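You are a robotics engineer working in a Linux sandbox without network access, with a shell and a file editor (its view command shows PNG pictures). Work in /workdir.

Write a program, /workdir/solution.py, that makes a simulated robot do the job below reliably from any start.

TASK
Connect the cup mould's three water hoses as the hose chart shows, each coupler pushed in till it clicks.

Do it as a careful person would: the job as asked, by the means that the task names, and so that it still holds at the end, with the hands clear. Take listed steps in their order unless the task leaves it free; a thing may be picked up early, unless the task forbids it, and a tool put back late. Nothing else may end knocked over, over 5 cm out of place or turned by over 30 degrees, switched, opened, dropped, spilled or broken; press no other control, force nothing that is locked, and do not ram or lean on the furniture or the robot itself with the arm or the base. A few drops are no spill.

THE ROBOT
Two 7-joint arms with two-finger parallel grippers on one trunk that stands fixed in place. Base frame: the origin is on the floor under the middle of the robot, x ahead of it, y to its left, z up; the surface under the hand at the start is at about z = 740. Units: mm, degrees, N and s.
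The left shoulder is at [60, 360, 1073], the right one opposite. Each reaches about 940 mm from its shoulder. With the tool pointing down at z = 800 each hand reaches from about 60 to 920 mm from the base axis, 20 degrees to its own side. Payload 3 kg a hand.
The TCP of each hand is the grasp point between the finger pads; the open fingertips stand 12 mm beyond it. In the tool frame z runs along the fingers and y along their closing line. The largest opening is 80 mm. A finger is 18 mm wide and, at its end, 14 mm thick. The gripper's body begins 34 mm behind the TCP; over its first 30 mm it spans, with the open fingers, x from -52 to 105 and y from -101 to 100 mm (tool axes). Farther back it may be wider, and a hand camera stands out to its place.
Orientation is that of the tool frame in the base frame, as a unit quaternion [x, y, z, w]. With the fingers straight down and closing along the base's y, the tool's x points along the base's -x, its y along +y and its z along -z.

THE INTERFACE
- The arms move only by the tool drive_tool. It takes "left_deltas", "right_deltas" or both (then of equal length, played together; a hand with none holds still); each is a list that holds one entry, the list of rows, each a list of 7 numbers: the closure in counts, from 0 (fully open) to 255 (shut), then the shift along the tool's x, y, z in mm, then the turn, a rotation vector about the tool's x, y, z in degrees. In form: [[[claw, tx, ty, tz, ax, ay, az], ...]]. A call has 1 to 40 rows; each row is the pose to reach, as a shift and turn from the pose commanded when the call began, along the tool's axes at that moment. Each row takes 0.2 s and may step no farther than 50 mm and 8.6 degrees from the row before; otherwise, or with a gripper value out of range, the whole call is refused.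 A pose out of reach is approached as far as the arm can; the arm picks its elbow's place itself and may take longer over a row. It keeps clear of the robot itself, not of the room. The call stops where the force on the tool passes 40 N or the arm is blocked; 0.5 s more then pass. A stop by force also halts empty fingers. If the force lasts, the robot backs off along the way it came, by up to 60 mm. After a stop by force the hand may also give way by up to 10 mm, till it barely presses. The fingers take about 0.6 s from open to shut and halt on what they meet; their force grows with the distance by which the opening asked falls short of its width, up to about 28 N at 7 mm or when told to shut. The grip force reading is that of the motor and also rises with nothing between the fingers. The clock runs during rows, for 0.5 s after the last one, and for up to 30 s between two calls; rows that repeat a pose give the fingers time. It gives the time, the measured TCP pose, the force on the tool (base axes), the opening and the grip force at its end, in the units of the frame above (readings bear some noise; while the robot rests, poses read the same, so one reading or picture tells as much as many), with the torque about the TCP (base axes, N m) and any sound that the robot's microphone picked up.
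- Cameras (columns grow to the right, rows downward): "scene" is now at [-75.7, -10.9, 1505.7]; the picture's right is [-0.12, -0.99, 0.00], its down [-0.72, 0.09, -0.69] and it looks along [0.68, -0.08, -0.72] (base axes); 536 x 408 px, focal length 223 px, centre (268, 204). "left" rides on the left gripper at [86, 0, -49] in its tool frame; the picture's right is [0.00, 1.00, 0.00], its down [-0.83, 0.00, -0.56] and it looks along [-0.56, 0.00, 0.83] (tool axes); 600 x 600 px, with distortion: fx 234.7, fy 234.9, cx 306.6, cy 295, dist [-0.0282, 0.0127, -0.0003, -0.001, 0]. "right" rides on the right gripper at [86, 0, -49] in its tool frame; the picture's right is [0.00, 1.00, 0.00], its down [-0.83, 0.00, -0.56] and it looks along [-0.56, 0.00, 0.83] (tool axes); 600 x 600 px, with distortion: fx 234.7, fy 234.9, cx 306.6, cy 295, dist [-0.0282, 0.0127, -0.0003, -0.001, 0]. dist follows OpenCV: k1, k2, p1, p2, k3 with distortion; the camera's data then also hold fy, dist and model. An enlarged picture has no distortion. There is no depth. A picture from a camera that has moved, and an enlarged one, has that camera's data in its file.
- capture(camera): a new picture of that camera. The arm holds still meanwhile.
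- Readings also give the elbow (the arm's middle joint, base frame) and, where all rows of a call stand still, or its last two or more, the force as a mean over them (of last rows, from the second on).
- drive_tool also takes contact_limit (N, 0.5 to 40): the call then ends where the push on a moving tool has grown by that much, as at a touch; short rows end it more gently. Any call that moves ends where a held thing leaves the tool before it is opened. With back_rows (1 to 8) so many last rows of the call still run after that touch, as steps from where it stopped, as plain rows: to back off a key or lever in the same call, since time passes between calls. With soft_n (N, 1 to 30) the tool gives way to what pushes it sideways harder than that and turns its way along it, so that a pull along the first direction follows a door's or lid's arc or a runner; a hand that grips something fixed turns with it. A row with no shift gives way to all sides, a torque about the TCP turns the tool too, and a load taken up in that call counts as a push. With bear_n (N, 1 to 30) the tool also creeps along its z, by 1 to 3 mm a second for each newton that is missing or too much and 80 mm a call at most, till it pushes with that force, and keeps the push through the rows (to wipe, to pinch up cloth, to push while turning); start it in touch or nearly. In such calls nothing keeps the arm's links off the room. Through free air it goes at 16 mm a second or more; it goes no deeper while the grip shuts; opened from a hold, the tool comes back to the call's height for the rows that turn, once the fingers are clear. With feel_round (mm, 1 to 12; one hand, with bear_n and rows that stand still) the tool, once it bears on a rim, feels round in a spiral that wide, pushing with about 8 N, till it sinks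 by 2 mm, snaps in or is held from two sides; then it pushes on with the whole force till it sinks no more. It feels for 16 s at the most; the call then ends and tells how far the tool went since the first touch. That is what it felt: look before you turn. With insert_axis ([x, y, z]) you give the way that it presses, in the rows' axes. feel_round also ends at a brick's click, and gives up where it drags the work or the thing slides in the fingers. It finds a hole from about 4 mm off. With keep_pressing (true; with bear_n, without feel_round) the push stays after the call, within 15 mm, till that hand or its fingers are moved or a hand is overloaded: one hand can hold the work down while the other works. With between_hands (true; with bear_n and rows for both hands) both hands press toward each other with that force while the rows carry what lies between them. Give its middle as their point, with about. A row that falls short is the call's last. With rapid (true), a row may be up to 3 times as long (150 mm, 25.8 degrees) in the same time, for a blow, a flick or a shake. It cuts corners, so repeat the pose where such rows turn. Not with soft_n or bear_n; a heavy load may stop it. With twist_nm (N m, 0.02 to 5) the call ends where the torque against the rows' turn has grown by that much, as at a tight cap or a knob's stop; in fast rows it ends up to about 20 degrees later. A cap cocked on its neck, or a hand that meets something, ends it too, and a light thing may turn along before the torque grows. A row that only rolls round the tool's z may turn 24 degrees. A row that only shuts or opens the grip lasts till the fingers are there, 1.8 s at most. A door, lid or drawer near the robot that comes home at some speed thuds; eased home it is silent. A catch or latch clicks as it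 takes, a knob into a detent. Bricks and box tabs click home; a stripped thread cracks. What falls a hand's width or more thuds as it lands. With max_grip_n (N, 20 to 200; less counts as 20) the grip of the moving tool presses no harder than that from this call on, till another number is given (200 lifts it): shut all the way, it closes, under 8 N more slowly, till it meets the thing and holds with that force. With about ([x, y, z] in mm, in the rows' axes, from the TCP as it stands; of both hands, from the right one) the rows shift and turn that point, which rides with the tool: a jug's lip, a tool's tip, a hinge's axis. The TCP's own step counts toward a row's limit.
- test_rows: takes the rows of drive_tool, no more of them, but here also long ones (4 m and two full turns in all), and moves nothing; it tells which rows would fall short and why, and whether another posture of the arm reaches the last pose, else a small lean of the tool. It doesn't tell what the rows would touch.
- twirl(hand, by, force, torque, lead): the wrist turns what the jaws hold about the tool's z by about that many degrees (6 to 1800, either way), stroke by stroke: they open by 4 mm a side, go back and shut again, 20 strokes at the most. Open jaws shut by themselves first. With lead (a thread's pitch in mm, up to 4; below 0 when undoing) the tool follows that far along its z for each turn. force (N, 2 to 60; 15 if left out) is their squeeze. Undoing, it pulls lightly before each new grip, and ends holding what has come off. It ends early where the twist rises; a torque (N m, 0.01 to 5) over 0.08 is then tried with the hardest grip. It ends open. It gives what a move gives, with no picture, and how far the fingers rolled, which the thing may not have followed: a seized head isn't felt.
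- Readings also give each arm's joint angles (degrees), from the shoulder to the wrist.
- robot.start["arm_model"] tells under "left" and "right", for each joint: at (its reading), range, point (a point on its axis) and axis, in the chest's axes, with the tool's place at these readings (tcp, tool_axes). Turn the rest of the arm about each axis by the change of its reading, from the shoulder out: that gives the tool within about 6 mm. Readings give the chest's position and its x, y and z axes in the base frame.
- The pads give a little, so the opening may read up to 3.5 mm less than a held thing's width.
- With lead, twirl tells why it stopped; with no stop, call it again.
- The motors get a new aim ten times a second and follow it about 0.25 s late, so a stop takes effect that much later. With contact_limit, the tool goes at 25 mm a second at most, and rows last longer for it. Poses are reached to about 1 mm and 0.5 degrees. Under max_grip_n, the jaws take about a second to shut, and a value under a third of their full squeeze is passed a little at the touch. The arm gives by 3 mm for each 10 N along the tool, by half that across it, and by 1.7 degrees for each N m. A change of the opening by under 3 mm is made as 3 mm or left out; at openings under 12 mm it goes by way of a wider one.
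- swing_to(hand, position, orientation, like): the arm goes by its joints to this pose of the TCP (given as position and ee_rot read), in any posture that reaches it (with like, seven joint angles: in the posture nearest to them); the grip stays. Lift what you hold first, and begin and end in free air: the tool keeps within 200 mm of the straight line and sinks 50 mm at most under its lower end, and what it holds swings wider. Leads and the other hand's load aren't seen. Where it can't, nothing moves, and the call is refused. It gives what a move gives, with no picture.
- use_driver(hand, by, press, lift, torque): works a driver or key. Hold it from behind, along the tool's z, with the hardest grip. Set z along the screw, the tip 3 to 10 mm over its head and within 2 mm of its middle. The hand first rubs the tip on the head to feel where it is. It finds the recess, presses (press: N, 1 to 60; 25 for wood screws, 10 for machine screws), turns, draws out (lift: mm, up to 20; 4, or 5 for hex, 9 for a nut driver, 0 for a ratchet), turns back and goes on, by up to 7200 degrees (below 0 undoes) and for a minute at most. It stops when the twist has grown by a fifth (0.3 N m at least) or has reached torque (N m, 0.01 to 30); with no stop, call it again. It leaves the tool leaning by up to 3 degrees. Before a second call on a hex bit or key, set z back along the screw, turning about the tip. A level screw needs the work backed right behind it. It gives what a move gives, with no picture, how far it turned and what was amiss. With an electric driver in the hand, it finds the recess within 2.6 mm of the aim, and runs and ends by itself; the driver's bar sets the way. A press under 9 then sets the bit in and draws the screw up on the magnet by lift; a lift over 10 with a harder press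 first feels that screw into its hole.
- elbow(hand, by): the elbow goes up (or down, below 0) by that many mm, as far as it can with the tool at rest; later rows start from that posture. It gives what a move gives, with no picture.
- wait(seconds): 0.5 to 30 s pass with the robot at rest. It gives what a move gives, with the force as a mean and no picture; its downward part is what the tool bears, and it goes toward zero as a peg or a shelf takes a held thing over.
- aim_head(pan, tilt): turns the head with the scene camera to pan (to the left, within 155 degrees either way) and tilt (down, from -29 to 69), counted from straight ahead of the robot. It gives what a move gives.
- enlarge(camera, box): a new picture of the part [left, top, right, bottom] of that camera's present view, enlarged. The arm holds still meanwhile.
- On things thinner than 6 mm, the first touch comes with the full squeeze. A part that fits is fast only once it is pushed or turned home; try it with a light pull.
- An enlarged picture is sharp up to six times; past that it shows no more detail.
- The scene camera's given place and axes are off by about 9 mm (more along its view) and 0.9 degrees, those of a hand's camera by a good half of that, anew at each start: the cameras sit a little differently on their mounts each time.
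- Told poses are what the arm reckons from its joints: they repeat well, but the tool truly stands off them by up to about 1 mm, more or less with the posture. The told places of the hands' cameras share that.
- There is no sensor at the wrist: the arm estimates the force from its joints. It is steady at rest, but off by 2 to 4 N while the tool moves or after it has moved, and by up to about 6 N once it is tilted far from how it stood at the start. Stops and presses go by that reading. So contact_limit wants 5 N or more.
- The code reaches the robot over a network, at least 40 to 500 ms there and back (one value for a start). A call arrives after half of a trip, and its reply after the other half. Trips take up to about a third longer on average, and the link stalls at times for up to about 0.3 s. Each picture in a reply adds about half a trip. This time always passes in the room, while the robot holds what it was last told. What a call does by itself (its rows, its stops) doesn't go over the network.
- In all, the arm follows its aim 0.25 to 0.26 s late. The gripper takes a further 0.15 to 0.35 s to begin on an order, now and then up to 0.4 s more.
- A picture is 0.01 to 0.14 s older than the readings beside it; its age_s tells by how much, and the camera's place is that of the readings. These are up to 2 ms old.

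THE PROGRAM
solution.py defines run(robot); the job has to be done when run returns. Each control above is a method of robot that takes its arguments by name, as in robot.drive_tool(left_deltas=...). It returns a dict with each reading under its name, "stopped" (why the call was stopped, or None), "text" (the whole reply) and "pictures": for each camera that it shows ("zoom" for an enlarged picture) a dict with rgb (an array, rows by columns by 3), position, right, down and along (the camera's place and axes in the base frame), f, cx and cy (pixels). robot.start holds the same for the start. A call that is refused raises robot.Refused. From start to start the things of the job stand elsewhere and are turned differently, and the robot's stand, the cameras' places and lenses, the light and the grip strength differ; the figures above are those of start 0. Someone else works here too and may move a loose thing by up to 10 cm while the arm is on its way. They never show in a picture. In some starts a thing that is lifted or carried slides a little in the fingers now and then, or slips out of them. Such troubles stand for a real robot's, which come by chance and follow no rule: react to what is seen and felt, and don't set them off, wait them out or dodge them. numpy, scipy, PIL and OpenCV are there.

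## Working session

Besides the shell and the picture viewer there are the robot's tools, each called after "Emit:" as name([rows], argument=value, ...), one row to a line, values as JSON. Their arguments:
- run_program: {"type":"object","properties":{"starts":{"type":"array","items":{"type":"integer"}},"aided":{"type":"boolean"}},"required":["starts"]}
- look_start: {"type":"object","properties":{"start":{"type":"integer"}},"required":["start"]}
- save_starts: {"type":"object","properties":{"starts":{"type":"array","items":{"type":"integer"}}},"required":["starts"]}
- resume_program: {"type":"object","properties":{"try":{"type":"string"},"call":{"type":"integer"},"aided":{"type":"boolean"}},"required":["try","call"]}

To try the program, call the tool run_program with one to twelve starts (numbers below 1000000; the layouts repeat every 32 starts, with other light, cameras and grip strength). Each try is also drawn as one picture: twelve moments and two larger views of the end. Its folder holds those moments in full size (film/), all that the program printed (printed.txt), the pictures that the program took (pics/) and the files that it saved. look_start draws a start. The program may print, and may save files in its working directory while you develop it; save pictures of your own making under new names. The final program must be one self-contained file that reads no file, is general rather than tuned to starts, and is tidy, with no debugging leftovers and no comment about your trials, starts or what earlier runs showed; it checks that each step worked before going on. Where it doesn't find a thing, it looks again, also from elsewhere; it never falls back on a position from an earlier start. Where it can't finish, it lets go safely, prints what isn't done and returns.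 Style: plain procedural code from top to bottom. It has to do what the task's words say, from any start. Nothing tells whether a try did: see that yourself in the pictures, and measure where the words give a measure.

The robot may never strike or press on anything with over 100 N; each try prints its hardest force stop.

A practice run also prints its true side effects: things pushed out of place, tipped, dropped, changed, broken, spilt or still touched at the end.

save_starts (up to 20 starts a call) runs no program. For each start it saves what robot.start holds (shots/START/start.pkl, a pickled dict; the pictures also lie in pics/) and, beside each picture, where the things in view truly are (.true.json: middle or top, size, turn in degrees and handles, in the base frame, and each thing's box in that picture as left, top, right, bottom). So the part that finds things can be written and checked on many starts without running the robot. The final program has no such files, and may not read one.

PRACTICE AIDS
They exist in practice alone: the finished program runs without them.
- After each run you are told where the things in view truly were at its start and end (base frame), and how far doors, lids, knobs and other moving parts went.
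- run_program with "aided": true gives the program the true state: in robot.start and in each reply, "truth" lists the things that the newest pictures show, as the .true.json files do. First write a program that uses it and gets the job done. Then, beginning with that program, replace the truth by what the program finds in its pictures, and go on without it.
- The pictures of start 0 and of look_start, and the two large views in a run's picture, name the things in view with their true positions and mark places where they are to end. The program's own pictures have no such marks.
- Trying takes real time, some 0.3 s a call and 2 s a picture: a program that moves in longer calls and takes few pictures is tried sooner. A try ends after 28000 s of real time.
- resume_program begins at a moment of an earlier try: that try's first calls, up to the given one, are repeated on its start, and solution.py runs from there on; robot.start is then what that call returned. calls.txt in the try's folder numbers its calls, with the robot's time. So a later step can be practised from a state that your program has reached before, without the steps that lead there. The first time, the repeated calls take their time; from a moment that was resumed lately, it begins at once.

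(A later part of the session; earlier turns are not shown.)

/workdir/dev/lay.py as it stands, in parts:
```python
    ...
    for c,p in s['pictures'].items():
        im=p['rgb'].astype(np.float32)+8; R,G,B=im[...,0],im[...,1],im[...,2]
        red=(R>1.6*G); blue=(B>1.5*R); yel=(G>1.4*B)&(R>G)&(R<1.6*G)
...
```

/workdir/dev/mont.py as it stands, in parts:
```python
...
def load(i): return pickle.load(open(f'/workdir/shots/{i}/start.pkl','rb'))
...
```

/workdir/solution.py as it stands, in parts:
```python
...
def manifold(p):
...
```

View /workdir/v/a.png

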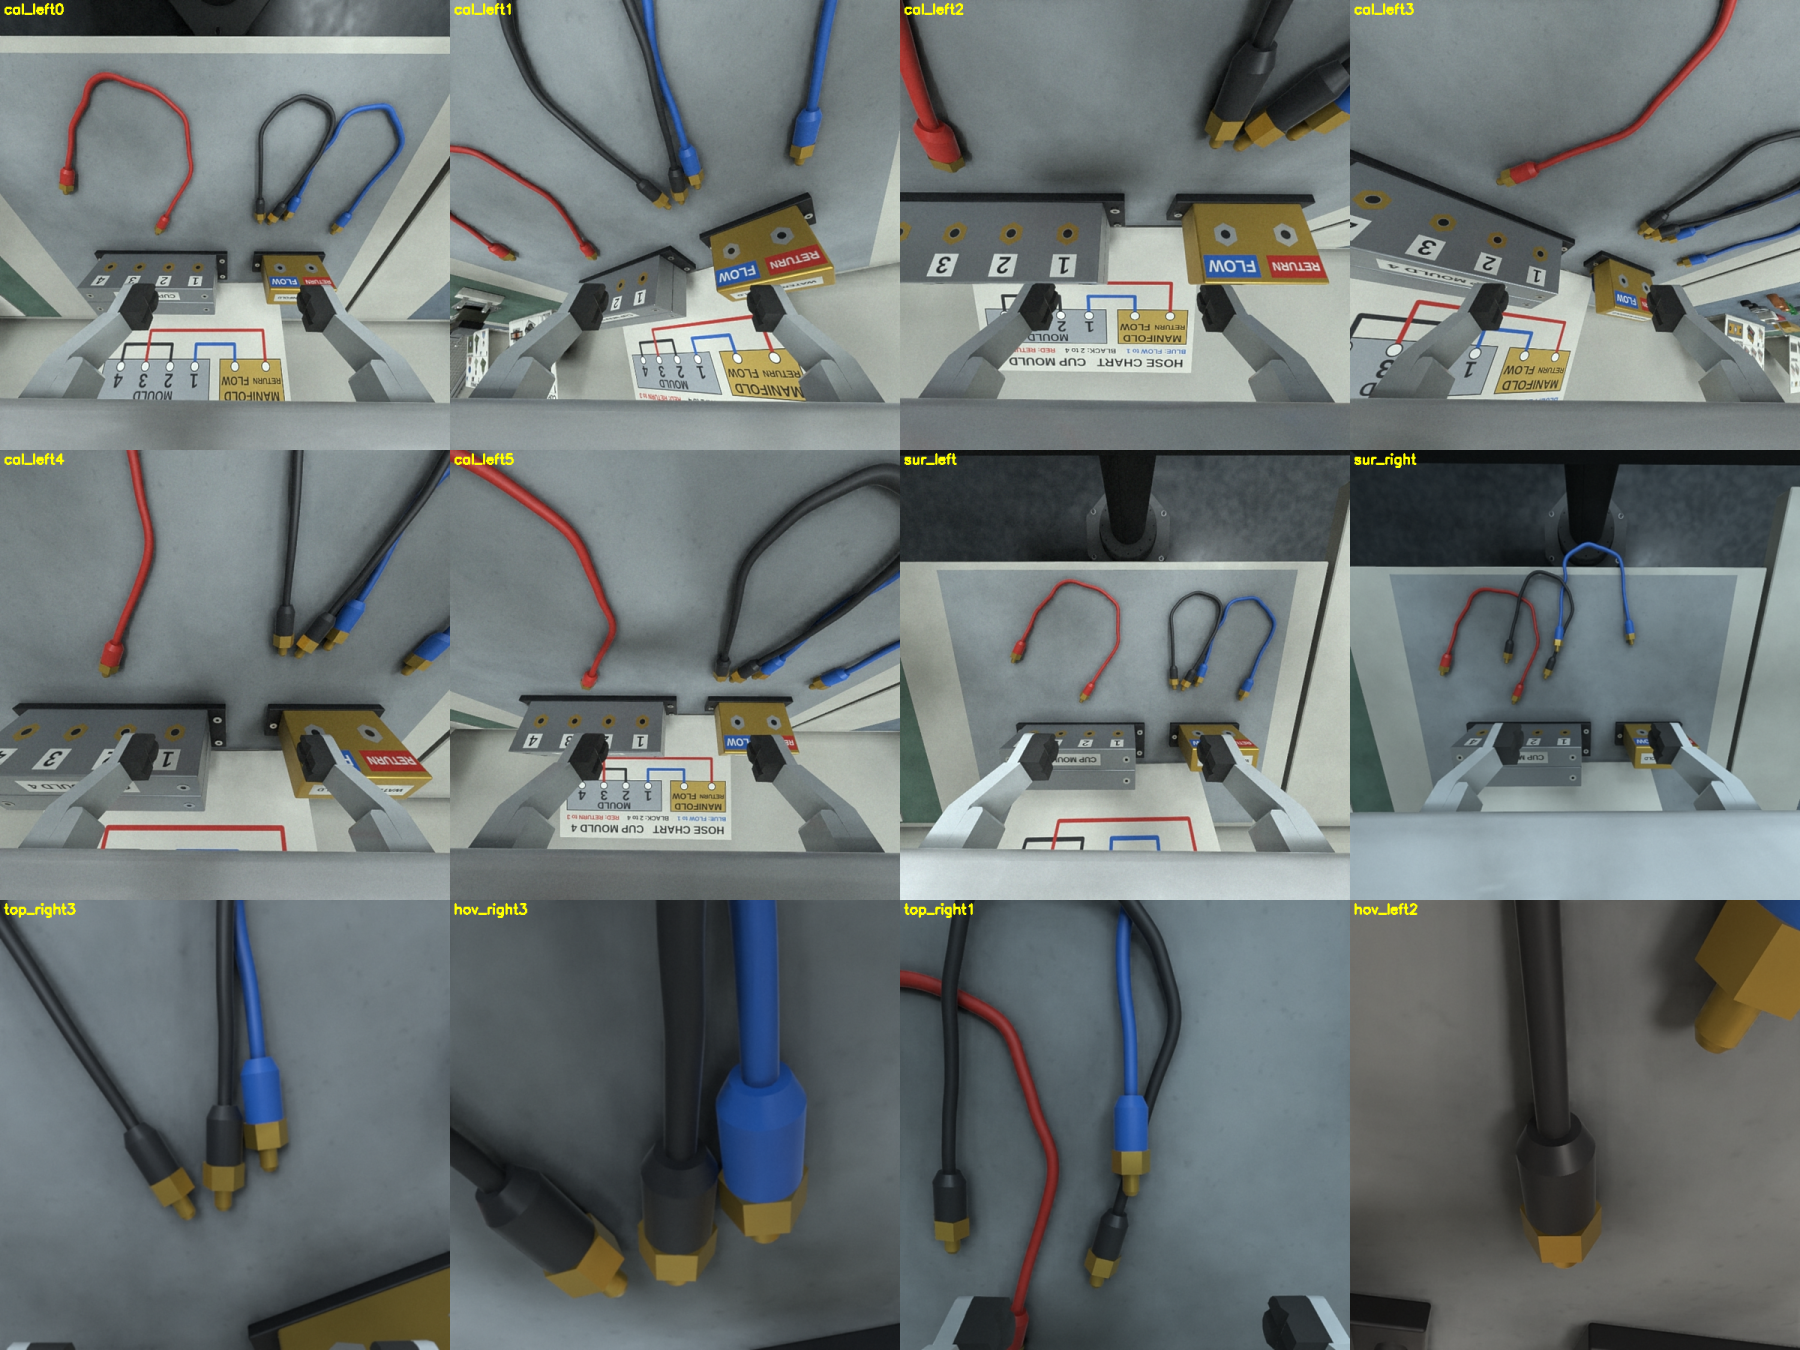

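```bash
cd /workdir/dev; cat > cal0.py <<'E'
import numpy as np,cv2,pickle,glob
from scipy.spatial.transform import Rotation as Rot
from scipy.optimize import least_squares
np.set_printoptions(precision=2,suppress=True,linewidth=200)
def L(f): return pickle.load(open(f,'rb'))
def camera(pic,fix):
    A=np.array([pic['right'],pic['down'],pic['along']])
    return dict(at=pic['position']+fix[:3]@A,axes=Rot.from_rotvec(fix[3:],degrees=True).as_matrix()@A,f=pic['f'],c=np.array([pic['cx'],pic['cy']])-.5)
def project(v,X):
    q=(np.asarray(X)-v['at'])@v['axes'].T
    return q[...,:2]/np.maximum(q[...,2:],1)*v['f']+v['c']
def sample(im,uv,fill=0):
    uv=uv.astype(np.float32); return cv2.remap(im,uv[...,0],uv[...,1],cv2.INTER_LINEAR,borderValue=fill)
def yellow(rgb):
    l=np.log(cv2.GaussianBlur(rgb.astype(np.float32),(0,0),0.7)+8)
    gb=l[...,1]-l[...,2]; gb-=np.median(gb)
    return np.clip(gb/0.7,0,1), l.mean(2)
def hexmatch(v,Y,c,yaw,hw,hh,res=0.5):
    e=np.array([-np.sin(yaw),np.cos(yaw),0]);up=np.array([0,0,1.])
    a,b=np.meshgrid(np.arange(-hw-17,hw+17.1,res),np.arange(-hh-17,hh+17.1,res))
    X=c+a[...,None]*e+b[...,None]*up
    im=sample(Y,project(v,X))
    a,b=np.abs(np.meshgrid(*[np.arange(-17,17.1,res)]*2))
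    h=np.maximum(a,a/2+b*.866)
    t=np.clip((11-h)/1.5+.5,0,1).astype(np.float32); m=((np.hypot(a,b)>7)&(h<14.5)).astype(np.float32)
    s=np.nan_to_num(cv2.matchTemplate(im,t,cv2.TM_CCOEFF_NORMED,mask=m),posinf=0,neginf=0)
    k=int(17/res)
    return s,X[k:-k,k:-k]
def peak(s,X):
    w=np.maximum(s-(s.max()-.06),0); i=np.unravel_index(s.argmax(),s.shape); w*=np.linalg.norm(X-X[i],axis=2)<3
    return (X*w[...,None]).sum((0,1))/w.sum(),s.max()
def pads(pics):
    g=np.median([p['rgb'].max(2) for p in pics],0).astype(np.float32)
    out=[]
    for sg in(-1,1):
        p=pics[0]
        u=p['cx']+sg*48/92*p['f'];v=p['cy']+.445*p['f']
        dark=np.median(g[int(v)-10:int(v)+10,int(u)-8:int(u)+8])
        n,l,s,c=cv2.connectedComponentsWithStats(cv2.morphologyEx((g<dark*1.5+25).astype(np.uint8),cv2.MORPH_OPEN,np.ones((5,5))))
        i=1+np.argmin(np.linalg.norm(c[1:]-[u,v],axis=1)); out.append((c[i],s[i],dark))
    return out,g
if __name__=='__main__':
  OFF=np.array([32,-32,-200,-260,-320,-380.]);G=[]
  for d in sorted(glob.glob('/workdir/runs/007_*')):
    c=np.array(L(d+'/sur_left.pkl')['r']['left_position'])+[150,174,0];c[2]=785
    for h in('left','right'):
        D=[L(f'{d}/cal_{h}{k}.pkl') for k in range(6)];pics=[x['pic'] for x in D]
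        obs=[]
        for p in pics:
            v=camera(p,np.zeros(6));Y,_=yellow(p['rgb'])
            for j,o in enumerate(OFF):
                s,X=hexmatch(v,Y,c+[0,o,0],0,28,20)
                x,q=peak(s*(1 if j>1 else -1),X)
                if q>.88: obs.append((p,j,project(v,x)))
        def res(x):
            r=[]
            for p,j,uv in obs:
                v=camera(p,x[:6]);P=x[6+3*j:9+3*j]
                r.append((project(v,P)-uv)*((P-v['at'])@v['axes'][2])/v['f']/.3)
            return np.r_[np.ravel(r),x[:3]/3,x[3:6]/.4]
        x=least_squares(res,np.r_[np.zeros(6),(c+OFF[:,None]*[0,1,0]).ravel()],loss='soft_l1').x
        P=x[6:].reshape(6,3)
        print(d[-8:],h[0],len(obs),'rms %.2f'%(res(x)[:-6].std()*.3),x[:6],'x',P[:,0],'y0 %.1f'%P[0,1],np.diff(P[:,1]),'z',P[:,2])
        pd,g=pads(pics);G.append(g[340:480,130:490])
        r=D[0]['r'];R=Rot.from_quat(r[h+'_ee_rot']).as_matrix();v=camera(pics[0],x[:6])
        o=R.T@(v['at']-r[h+'_position']);q=[]
        for cc,s,dk in pd:
            dd=R.T@v['axes'].T@np.r_[(cc-v['c'])/v['f'],1];q.append(o-dd*o[0]/dd[0])
        print('            pads mid',(q[0]+q[1])/2,'diff',q[1]-q[0],[(s[4],dk) for cc,s,dk in pd],r[h+'_opening'],'cam',o,pics[0]['f'])
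  cv2.imwrite('/workdir/v/a.png',np.vstack([np.hstack(G[i:i+4]) for i in range(0,12,4)]))
E
python3 cal0.py | sed 's/np.int32//g;s/np.float32//g'
```

```text
7_start0 l 30 rms 0.13 [-0.5   1.78  1.34  0.12 -0.15 -0.13] x [777.38 777.34 777.78 777.83 777.91 778.14] y0 213.2 [ -63.93 -168.01  -60.    -60.22  -60.28] z [788.72 788.87 789.21 789.33 789.57 789.71]
            pads mid [0.   1.8  3.54] diff [-0.   91.18  0.42] [((2380), (40.0)), ((2416), (44.0))] 80.0 cam [ 84.38   0.2  -48.62] 231.9
7_start0 r 27 rms 0.21 [-0.48  2.84  4.85  0.27 -0.02 -0.08] x [645.58 777.08 777.72 777.96 778.21 778.27] y0 110.5 [  40.15 -167.77  -60.1   -60.14  -60.22] z [824.77 790.55 790.06 789.91 789.75 789.76]
            pads mid [0.   0.76 2.95] diff [ 0.   91.02 -0.21] [((2585), (31.0)), ((2615), (30.5))] 80.0 cam [ 81.32  -1.37 -46.59] 231.9
7_start1 l 27 rms 0.13 [ 0.79 -2.18  1.34 -0.17  0.4   0.49] x [728.86 729.04 729.76 730.13 730.19 730.41] y0 212.6 [ -63.96 -168.03  -60.    -60.05  -60.  ] z [789.52 789.72 790.32 790.37 790.77 790.95]
            pads mid [ 0.   -0.44  2.22] diff [ 0.   89.37  0.37] [((2402), (41.0)), ((2390), (44.0))] 80.1 cam [ 86.15   0.82 -46.67] 231.9
7_start1 r 26 rms 0.12 [ 2.31 -7.    3.72 -0.11  0.3  -0.22] x [737.35 727.81 727.84 728.1  728.25 728.4 ] y0 187.6 [ -38.   -167.72  -59.9   -59.98  -60.02] z [770.79 790.45 790.93 790.85 790.89 790.91]
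            pads mid [0.   1.39 2.07] diff [ 0.   90.16 -0.05] [((2579), (37.75)), ((2499), (36.0))] 80.1 cam [ 89.79   2.41 -42.02] 231.9
_start10 l 27 rms 0.10 [ 4.41 -3.54  6.7   0.21  0.08  0.13] x [727.87 727.31 727.3  727.19 727.16 726.42] y0 212.8 [ -64.08 -168.03  -60.01  -60.16  -59.48] z [790.94 790.96 790.23 790.01 789.71 789.83]
            pads mid [0.   0.41 2.87] diff [ 0.   91.45 -0.27] [((2960), (42.5)), ((2703), (41.0))] 80.0 cam [ 85.78   4.9  -41.23] 231.9
_start10 r 31 rms 0.16 [ 4.93 -6.3   3.35  0.68 -0.65  0.05] x [727.75 727.32 727.08 727.03 726.87 726.8 ] y0 211.0 [ -63.91 -167.58  -59.84  -59.95  -60.03] z [791.27 791.21 790.91 790.75 790.49 790.4 ]
            pads mid [  0.   -21.15  40.26] diff [ 0.   48.44 78.15] [((2764), (41.5)), ((360000), (125.5))] 80.0 cam [ 89.53   4.57 -43.42] 231.9
_start12 l 29 rms 0.09 [-6.23  1.12 -4.86 -0.33  0.11 -0.47] x [727.6  727.65 727.91 727.87 727.87 728.34] y0 162.3 [ -64.04 -167.97  -59.93  -59.82  -60.1 ] z [789.71 789.97 790.28 790.32 790.5  790.38]
            pads mid [ 0.   17.62 36.85] diff [  0.    54.37 -68.75] [((360000), (128.5)), ((2151), (36.5))] 80.0 cam [ 87.3   -5.44 -53.44] 231.9
_start12 r 31 rms 0.11 [ -5.3    0.8  -10.45  -0.23  -0.24   0.02] x [727.91 727.64 727.67 727.66 727.78 727.78] y0 161.6 [ -64.12 -167.99  -59.91  -59.91  -59.92] z [789.5  789.81 790.28 790.46 790.42 790.79]
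            pads mid [ 0.   18.49 36.22] diff [  0.    52.81 -68.54] [((359937), (120.5)), ((1847), (44.5))] 80.0 cam [ 91.31  -5.6  -58.4 ] 231.9
_start17 l 29 rms 0.21 [ 2.1  -0.35 -2.26 -0.08  0.02 -0.31] x [728.24 728.18 728.79 728.94 728.94 729.39] y0 262.9 [ -63.82 -167.74  -60.03  -59.95  -60.19] z [790.48 790.55 790.13 790.07 789.94 789.6 ]
            pads mid [-0.   -0.26  1.84] diff [ 0.   89.91 -0.18] [((2251), (36.5)), ((2190), (40.0))] 80.0 cam [ 87.47   1.27 -50.85] 231.9
_start17 r 31 rms 0.14 [ 2.71 -4.53  0.96  0.41 -0.46 -0.47] x [728.05 727.93 727.87 727.7  727.45 727.28] y0 260.8 [ -63.94 -168.19  -60.1   -60.    -59.99] z [789.36 789.62 789.99 790.16 790.36 790.61]
            pads mid [ 0.   -0.47  1.46] diff [ 0.   90.66  0.3 ] [((2512), (39.5)), ((2277), (40.5))] 80.0 cam [ 89.31   2.64 -45.89] 231.9
7_start6 l 27 rms 0.25 [  4.45   1.33 -12.05  -0.05  -0.03  -0.58] x [729.29 728.98 728.32 728.09 727.73 727.63] y0 262.7 [ -64.21 -168.25  -60.2   -60.45  -60.58] z [789.77 789.19 787.53 786.92 786.41 785.78]
            pads mid [  0.   -12.18  -6.33] diff [  0.    63.93 -19.2 ] [((1737), (36.0)), ((25), (107.5))] 80.0 cam [ 90.68   3.87 -59.61] 231.9
7_start6 r 31 rms 0.15 [ 5.28  0.79  1.99  0.36  0.1  -0.16] x [728.73 728.34 728.45 728.32 728.23 727.91] y0 262.7 [ -64.43 -167.9   -60.07  -60.04  -60.11] z [788.48 789.04 789.32 789.51 789.65 789.99]
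            pads mid [0.   1.3  1.96] diff [ 0.   89.73  0.24] [((2498), (35.5)), ((2264), (33.5))] 80.0 cam [ 83.82   5.38 -48.54] 231.9[ WARN:0@5.954] global loadsave.cpp:1063 imwrite_ Unsupported depth image for selected encoder is fallbacked to CV_8U.
```

View /workdir/v/a.png

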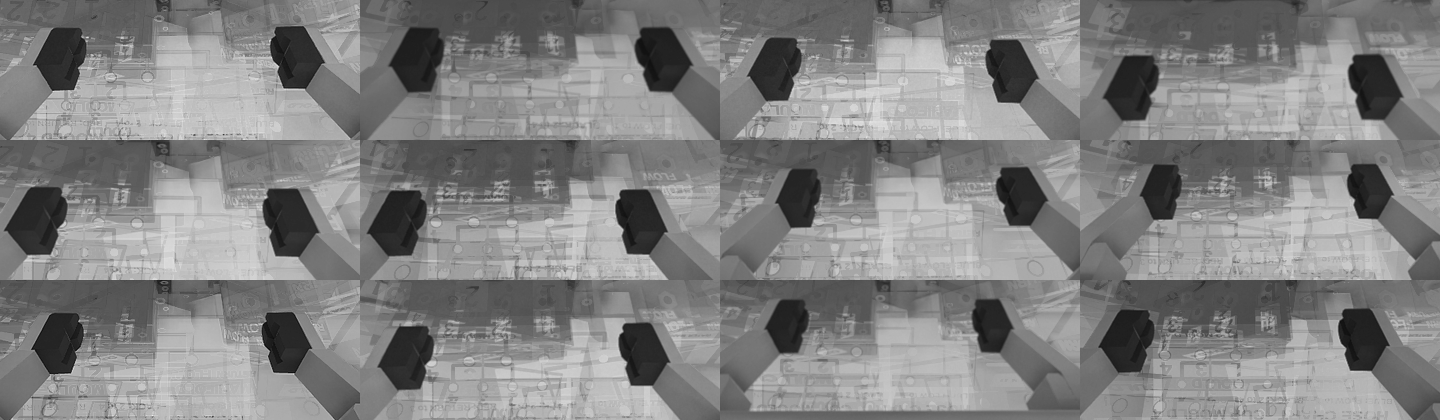

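```bash
cd /workdir/dev; cat > p1_head.py <<'E'
"""Connect the cup mould's three water hoses as the hose chart shows.

Lengths are in mm, angles in degrees and forces in N. A pose is [x, y, z, yaw, pitch] in the
base frame. A hand at yaw 0 and pitch 0 points down with its camera behind it; pitch leans
its fingers forward. A coupler's pose is that of the joint between its sleeve and its
hexagon, heading for the nipple, with the hexagon's roll as a sixth number.
"""
import cv2
import numpy as np
from scipy.optimize import least_squares, minimize
from scipy.spatial.transform import Rotation

HANDS = {"left": 1, "right": -1}
PORTS = ("RETURN", "FLOW", "1", "2", "3", "4")
COLOURS = ("black", "blue", "red")
UP = np.array([0.0, 0.0, 1.0])

TABLE_Z = 740.0
PORT_HEIGHT = 50.0
LABEL_HEIGHT = 83.0
BLOCK_HEIGHT = 100.0
MANIFOLD_PITCH = 64.0
MOULD_PITCH = 60.0

SLEEVE_RADIUS = 9.0
HOSE_RADIUS = 4.0
HOSE_AT, GRIP_AT, SHOULDER_AT, TIP_AT = -30.0, -13.0, 12.0, 23.0
E
cat > p2_geo.py <<'E'


# ---------------------------------------------------------------- geometry

def frame(yaw, pitch=0.0, roll=0.0):
    """Matrix whose columns are forward, left and up."""
    return Rotation.from_euler("ZYX", [yaw, -pitch, roll], degrees=True).as_matrix()


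def place(pose, points):
    """Base coordinates of points given as forward, left and up of a pose."""
    return pose[:3] + np.asarray(points, float) @ frame(*pose[3:5]).T


def shifted(pose, forward=0.0, left=0.0, up=0.0, yaw=0.0, pitch=0.0):
    """A pose moved along its own level axes."""
    return pose[:5] + np.r_[frame(pose[3]) @ [forward, left, up], yaw, pitch]


def lattice(*axes):
    """All combinations of the given values, one to a row."""
    return np.stack(np.meshgrid(*axes, indexing="ij"), -1).reshape(-1, len(axes)).astype(float)


def rings(count, *sections):
    """Points round the forward axis, for sections given as place and radius."""
    turn = np.arange(count) * 2 * np.pi / count
    return np.vstack([np.c_[np.full(count, at), r * np.cos(turn), r * np.sin(turn)] for at, r in sections])


def wrapped(angle, middle=0.0):
    return (angle - middle + 180) % 360 - 180 + middle


# ---------------------------------------------------------------- pictures

def camera(picture, mount):
    """The pinhole camera of a picture, corrected by the shift and turn of its mount."""
    axes = np.array([picture["right"], picture["down"], picture["along"]])
    return {"at": picture["position"] + mount[:3] @ axes,
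            "axes": Rotation.from_rotvec(mount[3:], degrees=True).as_matrix() @ axes,
            "f": picture["f"], "centre": np.array([picture["cx"], picture["cy"]]) - 0.5}


def view_of(picture, mount):
    """A camera together with maps, from 0 to 1, of how much each pixel shows each colour."""
    rgb = cv2.GaussianBlur(picture["rgb"].astype(np.float32), (0, 0), 0.7)
    red, green, blue = np.log(rgb + 8).transpose(2, 0, 1)
    view = dict(camera(picture, mount), picture=picture)
    view["brass"] = np.clip((green - blue) / 0.5 - 0.3, 0, 1) * np.clip((red - green) / 0.1 + 1.2, 0, 1)
    view["red"] = np.clip((red - green) / 0.5 - 0.4, 0, 1) * (1 - view["brass"])
    view["blue"] = np.clip((blue - red) / 0.6 - 0.6, 0, 1)
    coloured = np.clip(view["brass"] + view["red"] + view["blue"], 0, 1)
    light = rgb.max(2)
    ground = np.percentile(light[:400][coloured[:400] < 0.5], 60)
    view["black"] = np.clip((0.72 - light / ground) / 0.25, 0, 1) * (1 - coloured)
    view["any"] = np.clip(coloured + view["black"], 0, 1)
    return view


def project(view, points):
    seen = (np.asarray(points) - view["at"]) @ view["axes"].T
    return seen[..., :2] / np.maximum(seen[..., 2:], 1) * view["f"] + view["centre"]


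def back_project(view, pixels, origin, normal=UP):
    """Where the pixels' rays meet the plane through origin."""
    flat = (np.asarray(pixels, float) - view["centre"]) / view["f"]
    rays = np.concatenate([flat, np.ones_like(flat[..., :1])], -1) @ view["axes"]
    return view["at"] + rays * ((origin - view["at"]) @ normal / (rays @ normal))[..., None]


def sample(view, name, points):
    """A colour map's values at points in space; 0 outside the picture."""
    pixels = project(view, points)
    return map_coordinates(view[name], [pixels[..., 1], pixels[..., 0]], order=1)


def outline(view, points):
    """The convex outline of points in the picture, in sixteenths of a pixel."""
    return cv2.convexHull(np.clip(project(view, points) * 16, -1e6, 1e6).round().astype(np.int32))


def blobs(mask, least, most=np.inf):
    """Centres of a mask's patches with an area in the given range."""
    _, _, stats, centres = cv2.connectedComponentsWithStats(mask.astype(np.uint8))
    return centres[1:][(stats[1:, 4] >= least) & (stats[1:, 4] <= most)]
E
sed -i 's/^from scipy.optimize/from scipy.ndimage import map_coordinates\nfrom scipy.optimize/' p1_head.py
cat > p3_ports.py <<'E'


# ---------------------------------------------------------------- seeing the ports

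def find_manifold(view):
    """Rough pose of the RETURN port, from the red and the blue label on the brass block."""
    level = UP * (TABLE_Z + LABEL_HEIGHT)
    best, found = 0.6, None
    for red in back_project(view, blobs(view["red"] > 0.5, 6), level):
        for blue in back_project(view, blobs(view["blue"] > 0.5, 6), level):
            across = red - blue
            if abs(np.linalg.norm(across) - MANIFOLD_PITCH) > 10 or across[1] < 40:
                continue
            pose = np.r_[(red + blue) / 2, np.degrees(np.arctan2(-across[0], across[1])), 0]
            face = place(pose, lattice([0], [-50, -8, 8, 50], [-22, -40, -58]))
            share = sample(view, "brass", face).mean()
            if share > best:
                best, found = share, shifted(pose, left=MANIFOLD_PITCH / 2, up=PORT_HEIGHT - LABEL_HEIGHT)
    return found


def hexagon_scores(view, pose, left, right, height):
    """Match a port's hexagon on the face round a pose, every half millimetre: +1 for brass
    on steel, -1 for steel on brass. Gives the scores and their places."""
    rim = 17
    across, up = np.meshgrid(np.arange(left + rim, -right - rim - 0.1, -0.5),
                             np.arange(-height - rim, height + rim + 0.1, 0.5))
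    points = place(pose, np.stack([0 * up, across, up], -1))
    face = sample(view, "brass", points) + np.indices(up.shape).sum(0) % 2 * np.float32(0.05)
    across, up = np.abs(np.meshgrid(*[np.arange(-rim, rim + 0.1, 0.5)] * 2))
    size = np.maximum(across, across / 2 + up * 0.866)
    pattern = np.clip((11 - size) / 1.5 + 0.5, 0, 1).astype(np.float32)
    counted = ((np.hypot(across, up) > 7) & (size < 14.5)).astype(np.float32)
    scores = cv2.matchTemplate(face, pattern, cv2.TM_CCOEFF_NORMED, mask=counted)
    return scores, points[2 * rim:-2 * rim, 2 * rim:-2 * rim]


def find_row(view, manifold):
    """Rough poses of all six ports: the manifold's pair, then the mould's four beside it."""
    scores, points = hexagon_scores(view, manifold, 40, 560, 50)
    scores = [cv2.dilate(sign * scores, np.ones((17, 13))) + 0.1 * sign * scores for sign in (-1, 1)]
    places = []
    for score, count, pitch in zip(scores, (2, 4), (int(2 * MANIFOLD_PITCH), int(2 * MOULD_PITCH))):
        width = score.shape[1] - (count - 1) * pitch
        comb = np.mean([score[:, k * pitch:k * pitch + width] for k in range(count)], 0)
        if comb.max() < 0.8:
            return None
        row, column = np.unravel_index(comb.argmax(), comb.shape)
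        places += [points[row, column + k * pitch] for k in range(count)]
    return {name: np.r_[point, manifold[3], 0] for name, point in zip(PORTS, places)}


def find_port(view, name, pose, reach):
    """The middle of a port on the face within reach of a pose, or None."""
    scores, points = hexagon_scores(view, pose, reach, reach, reach)
    scores = scores if name.isdigit() else -scores
    if scores.max() < 0.87:
        return None
    peak = points[np.unravel_index(scores.argmax(), scores.shape)]
    weight = np.maximum(scores - scores.max() + 0.06, 0) * (np.linalg.norm(points - peak, axis=2) < 3)
    return np.tensordot(weight, points, 2) / weight.sum()


def find_pads(views):
    """The open finger pads, as pairs of a place and a pixel in the first view. They are the
    dark patches that stay put while the hand moves."""
    light = np.percentile([view["picture"]["rgb"].max(2) for view in views], 65, axis=0)
    dark, ground = np.percentile(light[350:460, 140:470], [4, 50])
    mask = cv2.morphologyEx(np.uint8(light < 0.62 * dark + 0.38 * ground), cv2.MORPH_OPEN, np.ones((5, 5)))
    pairs = []
    for side in (-1, 1):
        pad = place(views[0]["hand"], [0, side * (views[0]["opening"] / 2 + 5.2), -2.3])
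        pairs += [(pad, pixel) for pixel in blobs(mask, 1200, 4000)
                  if np.linalg.norm(pixel - project(views[0], pad)) < 50]
    return pairs


def calibrate(views, rough):
    """Solve for a hand camera's mount and the ports' poses as that arm reckons them."""
    sights = []
    for view in views:
        for index, name in enumerate(PORTS):
            point = find_port(view, name, rough[name], 24)
            if point is not None:
                sights.append((view["picture"], index, project(view, point)))
    counts = np.bincount([index for _, index, _ in sights], minlength=6)
    if counts[:2].sum() < 4 or counts[2:].sum() < 8:
        return None
    pads = find_pads(views)

    def row(x):
        lefts = np.r_[0, -MANIFOLD_PITCH, -x[11] - MOULD_PITCH * np.arange(4)]
        return x[6:9] + np.outer(lefts, frame(x[9], 0, x[10])[:, 1])

    def miss(picture, mount, point, pixel):
        eye = camera(picture, mount)
        return (project(eye, point) - pixel) * ((point - eye["at"]) @ eye["axes"][2]) / eye["f"]

    def errors(x):
        ports = row(x)
        misses = [miss(picture, x[:6], ports[index], pixel) for picture, index, pixel in sights]
        misses += [2 * miss(views[0]["picture"], x[:6], pad, pixel) for pad, pixel in pads]
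        return np.r_[np.ravel(misses), x[:3] / 15, x[3:6], x[10]]

    gap = np.linalg.norm(rough["1"][:3] - rough["RETURN"][:3])
    fit = least_squares(errors, np.r_[np.zeros(6), rough["RETURN"][:4], 0, gap], loss="soft_l1", f_scale=0.5)
    if np.percentile(np.abs(fit.fun), 80) > 1.0:
        return None
    return fit.x[:6], {name: np.r_[point, fit.x[9], 0] for name, point in zip(PORTS, row(fit.x))}
E
cat > t1.py <<'E'
import pickle,glob,time
for f in ['p1_head','p2_geo','p3_ports']: exec(open(f'/workdir/dev/{f}.py').read())
np.set_printoptions(precision=2,suppress=True,linewidth=200)
def L(f): return pickle.load(open(f,'rb'))
def hp(r,h):
    R=Rotation.from_quat(r[h+'_ee_rot']).as_matrix()@np.diag([-1,1,-1]);y,p,_=Rotation.from_matrix(R).as_euler('ZYX',degrees=True);return np.r_[r[h+'_position'],y,-p]
def V(f,h,m=np.zeros(6)):
    D=L(f);return dict(view_of(D['pic'],m),hand=hp(D['r'],h),opening=D['r'][h+'_opening'],truth=D['r'].get('truth'))
if __name__=='__main__':
  C={}
  for i in range(32):
    s=L(f'/workdir/shots/{i}/start.pkl'); print(i,*[(lambda m:None if m is None else m[[0,1,3]].round())(find_manifold(view_of(p,np.zeros(6)))) for p in s['pictures'].values()],end=' | ' if i%2==0 else '\n')
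  for d in sorted(glob.glob('/workdir/runs/007_*')):
    for h in HANDS:
        t=time.time()
        vs=[V(f'{d}/cal_{h}{k}.pkl',h) for k in (0,1,2,3,5)]
        m=find_manifold(view_of(L(f'/workdir/shots/{d.split("start")[1]}/start.pkl')['pictures']['left'],np.zeros(6)))
        row=find_row(vs[0],m)
        if row is None: print(d,h,'no row');continue
        mount,ports=calibrate(vs,row);C[d,h]=mount,ports
        print(d[-8:],h,mount,ports['RETURN'],ports['4'],row['4'][:3]-ports['4'][:3],len(find_pads(vs)),round(time.time()-t,1))
  pickle.dump(C,open('cal.pkl','wb'))
E
python3 t1.py
```

```text
0 None None [771. 212.   2.] | 1 None None [733. 211.   2.]
2 None [771. 183.  -6.] [772. 210.   1.] | 3 None [783. 297.   9.] [785. 314.   6.]
4 None None None | 5 None None [720. 111.   3.]
6 None None [722. 265.   4.] | 7 None [775. 171.   8.] [786. 170.   4.]
8 None None None | 9 None None [718. 213.   1.]
10 None None [730. 213.   3.] | 11 None None [723. 213.  -1.]
12 None None [728. 172.   4.] | 13 None [786. 162.  -8.] [781. 166.   2.]
14 None None [733. 268.   2.] | 15 None None [729. 163.   7.]
16 None None [727. 217.  -8.] | 17 None [721. 244.   7.] [729. 258.   2.]
18 None None [730. 260.   1.] | 19 None None [685. 319.   2.]
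20 None None None | 21 None None [721. 266.   3.]
22 None [728. 165.  -8.] None | 23 None None None
24 None None [768. 218.   2.] | 25 None None [734. 221.   1.]
26 None None None | 27 None [722. 147.  -9.] [730. 167.   4.]
28 None [737. 124.  -4.] [739. 126.   5.] | 29 None None [734. 263.   3.]
30 None [774.  87.  -0.] [769. 121.   8.] | 31 None None NoneTraceback (most recent call last):
  File "/workdir/dev/t1.py", line 18, in <module>
    row=find_row(vs[0],m)
  File "<string>", line 40, in find_row
  File "<string>", line 34, in hexagon_scores
cv2.error: OpenCV(4.12.0) /io/opencv/modules/imgproc/src/templmatch.cpp:1168: error: (-215:Assertion failed) (depth == CV_8U || depth == CV_32F) && type == _templ.type() && _img.dims() <= 2 in function 'matchTemplate'
```

```bash
cd /workdir/dev; python3 - <<'E'
s=open('p3_ports.py').read()
a=s.index('def find_manifold');b=s.index('def hexagon_scores')
s=s[:a]+s[b:]
s=s.replace('''    face = sample(view, "brass", points) + np.indices(up.shape).sum(0) % 2 * np.float32(0.05)
''','''    grain = np.indices(up.shape).sum(0) % 2 * 0.05  # keeps plain patches from matching
    face = np.float32(sample(view, "brass", points) + grain)
''')
a=s.index('def find_row');b=s.index('def find_port')
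s=s[:a]+'''def find_row(view):
    """Rough poses of all six ports, or None: four brass rings in a line, and to their left
    the manifold's pair, of which FLOW is under the blue label."""
    spots = back_project(view, blobs(view["brass"] > 0.4, 12, 2000), UP * (TABLE_Z + PORT_HEIGHT))
    for first, last in itertools.permutations(spots, 2):
        across = first - last
        if abs(np.linalg.norm(across) - 3 * MOULD_PITCH) > 12 or across[1] < 2 * MOULD_PITCH:
            continue
        mould = np.linspace(first, last, 4)
        if cdist(mould, spots).min(1).max() > 5:
            continue
        yaw = np.degrees(np.arctan2(-across[0], across[1]))
        scores, points = hexagon_scores(view, np.r_[first, yaw, 0], 400, -80, 20)
        scores, step = cv2.dilate(-scores, np.ones((5, 7))), int(2 * MANIFOLD_PITCH)
        pairs = (scores[:, :-step] + scores[:, step:]) / 2
        if pairs.max() < 0.7:
            continue
        row, column = np.unravel_index(pairs.argmax(), pairs.shape)
        poses = [np.r_[point, yaw, 0] for point in (points[row, column], points[row, column + step], *mould)]
        label = lattice([0], range(-24, 25, 4), range(24, 43, 3))
        poses[:2] = sorted(poses[:2], key=lambda pose: sample(view, "blue", place(pose, label)).mean())
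        return dict(zip(PORTS, poses))
    return None


'''+s[b:]
s=s.replace('''        lefts = np.r_[0, -MANIFOLD_PITCH, -x[11] - MOULD_PITCH * np.arange(4)]
''','''        lefts = np.r_[x[11], x[12], -MOULD_PITCH * np.arange(4)]
''').replace('''    gap = np.linalg.norm(rough["1"][:3] - rough["RETURN"][:3])
    fit = least_squares(errors, np.r_[np.zeros(6), rough["RETURN"][:4], 0, gap], loss="soft_l1", f_scale=0.5)
''','''    gaps = [np.linalg.norm(rough[name][:3] - rough["1"][:3]) for name in PORTS[:2]]
    fit = least_squares(errors, np.r_[np.zeros(6), rough["1"][:4], 0, gaps], loss="soft_l1", f_scale=0.5)
''').replace("if counts[:2].sum() < 4 or","if counts[:2].min() < 1 or")
open('p3_ports.py','w').write(s)
s=open('p1_head.py').read()
s=s.replace("import cv2\n","import itertools\n\nimport cv2\n").replace("from scipy.spatial.tr","from scipy.spatial.distance import cdist\nfrom scipy.spatial.tr").replace("LABEL_HEIGHT = 83.0\n","")
open('p1_head.py','w').write(s)
s=open('t1.py').read()
s=s.replace("m[[0,1,3]].round())(find_manifold","m['RETURN'][[0,1,3]].round())(find_row").replace("row=find_row(vs[0],m)","row=find_row(vs[0])")
s='\n'.join(l for l in s.split('\n') if 'm=find_manifold' not in l)
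s=s.replace("  C={}\n","  C={}\n  for n in 'gz','hz': print(find_row(view_of(L(f'/workdir/runs/004_start0/{n}.pkl')['pic'],np.zeros(6))))\n")
open('t1.py','w').write(s)
E
python3 t1.py
```

```text
{'RETURN': array([767.01, 204.94, 790.  ,   0.2 ,   0.  ]), 'FLOW': array([767.23, 140.94, 790.  ,   0.2 ,   0.  ]), '1': array([767.82, -26.06, 790.  ,   0.2 ,   0.  ]), '2': array([768.03, -85.61, 790.  ,   0.2 ,   0.  ]), '3': array([ 768.24, -145.16,  790.  ,    0.2 ,    0.  ]), '4': array([ 768.45, -204.72,  790.  ,    0.2 ,    0.  ])}
{'RETURN': array([768.04, 205.15, 789.  ,   0.01,   0.  ]), 'FLOW': array([768.05, 141.15, 789.  ,   0.01,   0.  ]), '1': array([768.07, -26.35, 790.  ,   0.01,   0.  ]), '2': array([768.08, -85.86, 790.  ,   0.01,   0.  ]), '3': array([ 768.08, -145.37,  790.  ,    0.01,    0.  ]), '4': array([ 768.09, -204.88,  790.  ,    0.01,    0.  ])}
0 None None None | 1 None None None
2 None [780. 200.  -1.] None | 3 None [785. 301.  -0.] [788. 311.  -2.]
4 None [719. 297.   1.] [732. 310.  -0.] | 5 None [725.  83.   0.] None
6 None [720. 245.   1.] None | 7 None [775. 174.   0.] [787. 169.  -1.]
8 None None [723. 317.  -1.] | 9 None [741. 207.   0.] None
10 None None [729. 211.  -0.] | 11 None None None
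12 None None None | 13 None [786. 160.  -0.] [782. 164.  -1.]
14 None None None | 15 None [742. 156.  -1.] [732. 161.  -0.]
16 None None [726. 214.  -0.] | 17 None None [731. 263.   1.]
18 None [735. 262.  -0.] [730. 263.   1.] | 19 None None None
20 None [720.  99.   1.] None | 21 None None None
22 None [727. 161.   0.] None | 23 None [772. 307.   0.] [769. 312.  -0.]
24 None [787. 215.   0.] None | 25 None [719. 201.   0.] None
26 None [777. 296.   0.] [777. 311.   0.] | 27 None [722. 143.   1.] None
28 None [731. 122.   1.] [740. 124.   0.] | 29 None [726. 251.  -0.] [735. 261.  -1.]
30 None [776.  89.   1.] None | 31 None [722. 260.   0.] None
7_start0 left [-2.45  2.8   1.06  0.09 -0.37 -0.26] [777.39 212.14 790.14   0.11   0.  ] [ 778.15 -199.55  789.91    0.11    0.  ] [-0.33 -1.33  0.09] 2 0.5Traceback (most recent call last):
  File "/workdir/dev/t1.py", line 20, in <module>
    mount,ports=calibrate(vs,row);C[d,h]=mount,ports
    ^^^^^^^^^^^
TypeError: cannot unpack non-iterable NoneType object
```

```bash
cd /workdir/dev; python3 - <<'E'
s=open('p3_ports.py').read()
s=s.replace("lefts = np.r_[x[11], x[12], -MOULD","lefts = np.r_[gaps + x[11], -MOULD")
s=s.replace('''    gaps = [np.linalg.norm(rough[name][:3] - rough["1"][:3]) for name in PORTS[:2]]
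''','').replace('''    pads = find_pads(views)
''','''    pads = find_pads(views)
    gaps = np.array([np.linalg.norm(rough[name][:2] - rough["1"][:2]) for name in PORTS[:2]])
''').replace('rough["1"][:4], 0, gaps]','rough["1"][:4], 0, 0]').replace("if counts[:2].min() < 1 or","if counts[:2].sum() < 2 or")
open('p3_ports.py','w').write(s)
s=open('t1.py').read()
s='\n'.join(l for l in s.split('\n') if 'for i in range(32)' not in l and 'shots/{i}' not in l and "'gz'" not in l)
open('t1.py','w').write(s)
E
python3 t1.py
cat > p4_coup.py <<'E'


# ---------------------------------------------------------------- seeing the couplers

COUPLER_PARTS = ((1, rings(12, (HOSE_AT - 10, HOSE_RADIUS), (HOSE_AT, HOSE_RADIUS))),
                 (1, rings(24, (HOSE_AT, 6), (HOSE_AT + 6, SLEEVE_RADIUS), (0, SLEEVE_RADIUS))),
                 (2, rings(6, (0, 10.4), (SHOULDER_AT, 10.4))),
                 (2, rings(12, (SHOULDER_AT, 4.5), (TIP_AT - 2.5, 4.5), (TIP_AT, 3))))


def find_couplers(view, hidden):
    """Rough poses of the loose couplers, as pairs of colour and pose. Brass that is seen
    within one of the hidden bodies doesn't count."""
    brass = np.uint8(view["brass"] > 0.5)
    for body in hidden:
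        cv2.fillConvexPoly(brass, outline(view, body), 0, shift=4)
    spots = back_project(view, np.argwhere(brass)[:, ::-1], UP * (TABLE_Z + 12))
    spots = np.unique((spots / 2).round(), axis=0) * 2
    spots = spots[np.linalg.norm(spots - view["at"], axis=1) < 700]
    yaws = np.arange(-180, 180, 8)
    turns = np.array([frame(yaw).T for yaw in yaws])

    def share(name, forward, left):
        return sample(view, name, spots[:, None, None] + lattice(forward, left, [0]) @ turns).mean(-1)

    head = (2 * share("brass", [-3, 3], [-7, 0, 7]) + share("brass", [9, 13], [0])) / 3
    head -= (share("brass", [13], [-9, 9]) + share("brass", [23], [0])) / 6
    scores = np.array([np.minimum(head + 0.2, sleeve + 0.2) + head + sleeve + share(colour, [-40, -46], [0]) / 3
                       - share(colour, [-14, -26], [-14, 14]) / 3
                       for colour in COLOURS for sleeve in [share(colour, [-12, -20, -28], [-6, 0, 6])]])
    found = []
    while scores.size and scores.max() > 2.2:
        colour, spot, turn = np.unravel_index(scores.argmax(), scores.shape)
        pose = np.r_[spots[spot], yaws[turn], 0]
        found.append((COLOURS[colour], np.r_[shifted(pose, -SHOULDER_AT / 2), 0], scores.max()))
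        scores[:, cdist(spots, place(pose, [[0, 0, 0], [9, 0, 0]])).min(1) < 14] = 0
    return found


def coupler_misfit(views, colour, guess):
    """A function that tells how badly a coupler's pose explains the pictures: -1 where all
    of its outline is filled with the right colours, +1 where none is."""
    costs = []
    for view in views:
        area = 800 * (view["f"] / np.linalg.norm(guess[:3] - view["at"])) ** 2 * len(views)
        counted = view.get("counted", 1) / area
        costs.append([np.float32((1 - 2 * view[name]) * counted) for name in (colour, "brass")])

    def misfit(pose):
        axes, total = frame(*pose[3:6]), 0.0
        for view, cost in zip(views, costs):
            from_behind = (pose[:3] - view["at"]) @ axes[:, 0] > 0
            labels = np.zeros(cost[0].shape, np.uint8)
            for label, points in COUPLER_PARTS[::-1 if from_behind else 1]:
                cv2.fillConvexPoly(labels, outline(view, pose[:3] + points @ axes.T), label, shift=4)
            x, y, width, height = cv2.boundingRect(labels)
            box = np.s_[y:y + height, x:x + width]
            total += sum(cost[k][box][labels[box] == k + 1].sum() for k in (0, 1))
        return total

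    return misfit


def refine(cost, start, steps):
    """The values near start at which a cost is least, and that cost."""
    for scale in (1, 0.5, 0.25):
        simplex = np.vstack([start, start + np.diag(steps) * scale])
        best = minimize(cost, start, method="Nelder-Mead", options={"initial_simplex": simplex, "maxfev": 250})
        start = best.x
    return start, best.fun


def fit_coupler(views, colour, guess):
    """The pose of a lying coupler and its misfit. Two views also give its height."""
    misfit = coupler_misfit(views, colour, guess)
    ray = views[0]["at"] - guess[:3]
    ray = np.r_[ray / ray[2], 0, 0, 0]
    heights = TABLE_Z + SLEEVE_RADIUS + np.arange(0, 40, 3)
    start = min((guess + ray * (height - guess[2]) for height in heights), key=misfit)
    return refine(lambda pose: misfit(pose) + (pose[4] / 150) ** 2, start, [2, 2, 3, 6, 5, 15])
E
cat > t2.py <<'E'
exec(open('/workdir/dev/t1.py').read().split("if __name__")[0])
exec(open('/workdir/dev/p4_coup.py').read())
def draw(v,pose,size=200,half=40):
    im=v['picture']['rgb'][:,:,::-1].copy();A=frame(*pose[3:6])
    for l,p in COUPLER_PARTS: cv2.polylines(im,[outline(v,pose[:3]+p@A.T)],True,(0,255,0) if l==1 else (255,255,255),1,cv2.LINE_AA,4)
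    c=project(v,pose[:3]-A[:,0]*5);s=size/(2*half*v['f']/((pose[:3]-v['at'])@v['axes'][2]))
    return cv2.warpAffine(im,np.array([[s,0,size/2-s*c[0]],[0,s,size/2-s*c[1]]]),(size,size))
if __name__=='__main__':
  C=L('cal.pkl');ims=[]
  for (d,h),(mount,ports) in C.items():
    hid=[place(ports['1'],lattice([-5,150],[-250,290],[-50,55]))]
    v=V(f'{d}/sur_{h}.pkl',h,mount);t0=time.time();F=find_couplers(v,hid)
    T=[t for t in v['truth'] if 'coupler' in t['name']]
    def err(c,p):
        e=[place(p,[-3.5,0,0])-t['centre'] for t in T if t['name'].startswith(c)];i=np.argmin(np.linalg.norm(e,axis=1));return e[i],T[i]
    print(d[-8:],h,round(time.time()-t0,1),*[f'{c[:3]} {np.linalg.norm(err(c,p)[0][:2]):.0f}mm {p[3]:.0f} s{s:.1f};' for c,p,s in F])
    for f in sorted(glob.glob(f'{d}/top_{h}*')):
        a=V(f,h,mount);b=V(f.replace('top','hov'),h,mount);t0=time.time()
        F=find_couplers(a,hid)
        if not F: print('none');continue
        c,p,s=min(F,key=lambda x:np.linalg.norm(x[1][:2]-place(b['hand'],[15,0,0])[:2]))
        p1,m1=fit_coupler([a],c,p);p2,m2=fit_coupler([a,b],c,p1)
        t=err(c,p2)[1]
        print('     ',c[:3],err(c,p1)[0].round(1),p1[3:].round(),round(m1,2),'|',err(c,p2)[0].round(1),p2[3:].round(),round(m2,2),'T',t['yaw'],t['tilt'],round(time.time()-t0,1))
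        ims+=[draw(a,p2,150),draw(b,p2,150,32)]
  while len(ims)%12: ims.append(ims[0]*0)
  cv2.imwrite('/workdir/v/a.png',np.vstack([np.hstack(ims[i:i+12]) for i in range(0,len(ims),12)]))
E
python3 t2.py
```

```text
7_start0 left [-2.45  2.79  1.04  0.09 -0.37 -0.26] [777.43 212.23 790.11   0.1    0.  ] [ 778.12 -199.56  789.92    0.1     0.  ] [-0.31 -1.32  0.08] 2 0.4Traceback (most recent call last):
  File "/workdir/dev/t1.py", line 17, in <module>
    mount,ports=calibrate(vs,row);C[d,h]=mount,ports
    ^^^^^^^^^^^
TypeError: cannot unpack non-iterable NoneType object
Traceback (most recent call last):
  File "/workdir/dev/t2.py", line 9, in <module>
    C=L('cal.pkl');ims=[]
  File "<string>", line 4, in L
FileNotFoundError: [Errno 2] No such file or directory: 'cal.pkl'
```

View /workdir/v/a.png

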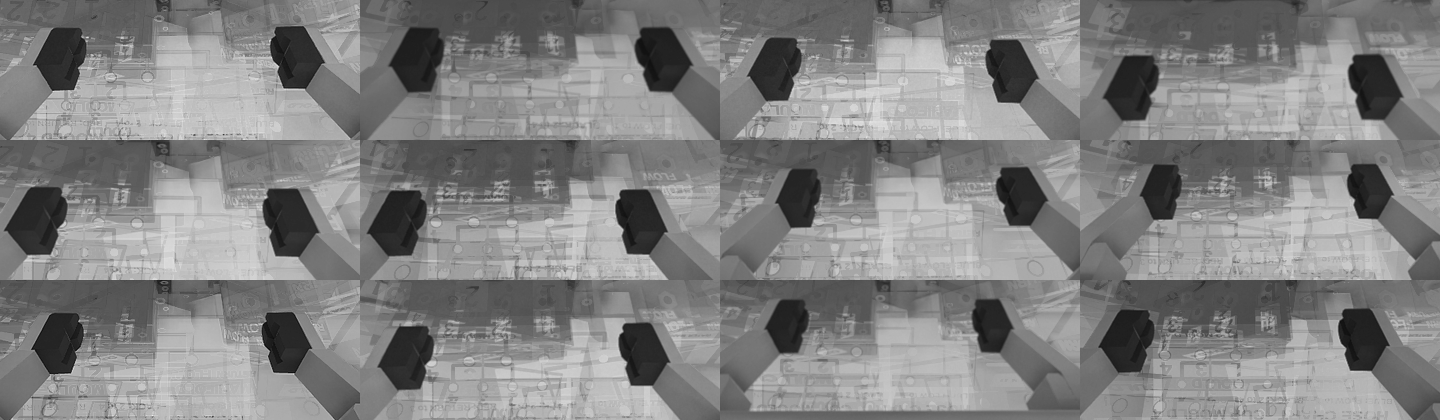

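```bash
cd /workdir/dev; cat > t3.py <<'E'
exec(open('/workdir/dev/t1.py').read().split("if __name__")[0])
d='/workdir/runs/007_start0';h='right'
vs=[V(f'{d}/cal_{h}{k}.pkl',h) for k in (0,1,2,3,5)]
row=find_row(vs[0])
for v in vs: print([round(float((hexagon_scores(v,row[n],24,24,24)[0]*(1 if n.isdigit() else -1)).max()),2) for n in PORTS])
import json
# chroma of brass, mat etc across cameras
for d in sorted(glob.glob('/workdir/runs/007_*')):
  for h in HANDS:
    v=V(f'{d}/cal_{h}5.pkl',h);row=find_row(v)
    l=np.log(v['picture']['rgb'].astype(np.float32)+8);v['rg']=l[...,0]-l[...,1];v['gb']=l[...,1]-l[...,2]
    m=v['gb']>0.45
    print(d[-8:],h,'brass rg',np.percentile(v['rg'][m],[2,50,98]),'gb',np.percentile(v['gb'][m],[10,50,90]),'mat',np.percentile(v['rg'][:250],[20,50,80]),np.percentile(v['gb'][:250],[20,50,80]))
E
python3 t3.py
```

```text
[0.83, 0.85, 0.93, 0.93, 0.92, 0.91]
[0.01, 0.48, 0.93, 0.95, 0.96, 0.97]
[0.39, 0.86, 0.98, 0.97, 0.97, 0.97]
[0.62, 0.87, 0.94, 0.93, 0.89, 0.88]
[0.85, 0.67, 0.95, 0.95, 0.95, 0.94]
7_start0 left brass rg [0.1  0.14 0.19] gb [0.5  0.62 0.68] mat [-0.08 -0.07 -0.06] [-0.05 -0.04 -0.03]
7_start0 right brass rg [0.1  0.14 0.36] gb [0.5  0.61 0.73] mat [-0.07 -0.07 -0.06] [0.   0.01 0.02]
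7_start1 left brass rg [0.09 0.13 0.22] gb [0.5  0.64 0.72] mat [-0.09 -0.07 -0.06] [-0.02 -0.01  0.  ]
7_start1 right brass rg [0.09 0.13 0.26] gb [0.48 0.57 0.68] mat [-0.09 -0.08 -0.07] [-0.05 -0.04 -0.03]
_start10 left brass rg [0.16 0.21 0.3 ] gb [0.5  0.66 0.76] mat [0.   0.   0.01] [0.03 0.03 0.04]
_start10 right brass rg [0.17 0.23 0.43] gb [0.51 0.65 0.78] mat [0.01 0.02 0.03] [0.03 0.04 0.05]
_start12 left brass rg [0.19 0.24 0.29] gb [0.5  0.63 0.74] mat [0.02 0.03 0.03] [0.01 0.02 0.02]
_start12 right brass rg [0.05 0.09 0.26] gb [0.48 0.6  0.67] mat [-0.14 -0.13 -0.12] [-0.06 -0.05 -0.04]
_start17 left brass rg [0.15 0.19 0.32] gb [0.5  0.65 0.7 ] mat [-0.03 -0.02 -0.02] [-0.03 -0.02 -0.02]
_start17 right brass rg [0.07 0.11 0.23] gb [0.49 0.6  0.68] mat [-0.11 -0.1  -0.09] [-0.06 -0.04 -0.03]
7_start6 left brass rg [0.11 0.14 0.23] gb [0.48 0.56 0.67] mat [-0.07 -0.07 -0.06] [-0.04 -0.03 -0.02]
7_start6 right brass rg [0.12 0.17 0.34] gb [0.5  0.65 0.74] mat [-0.05 -0.04 -0.03] [0.   0.01 0.02]
```

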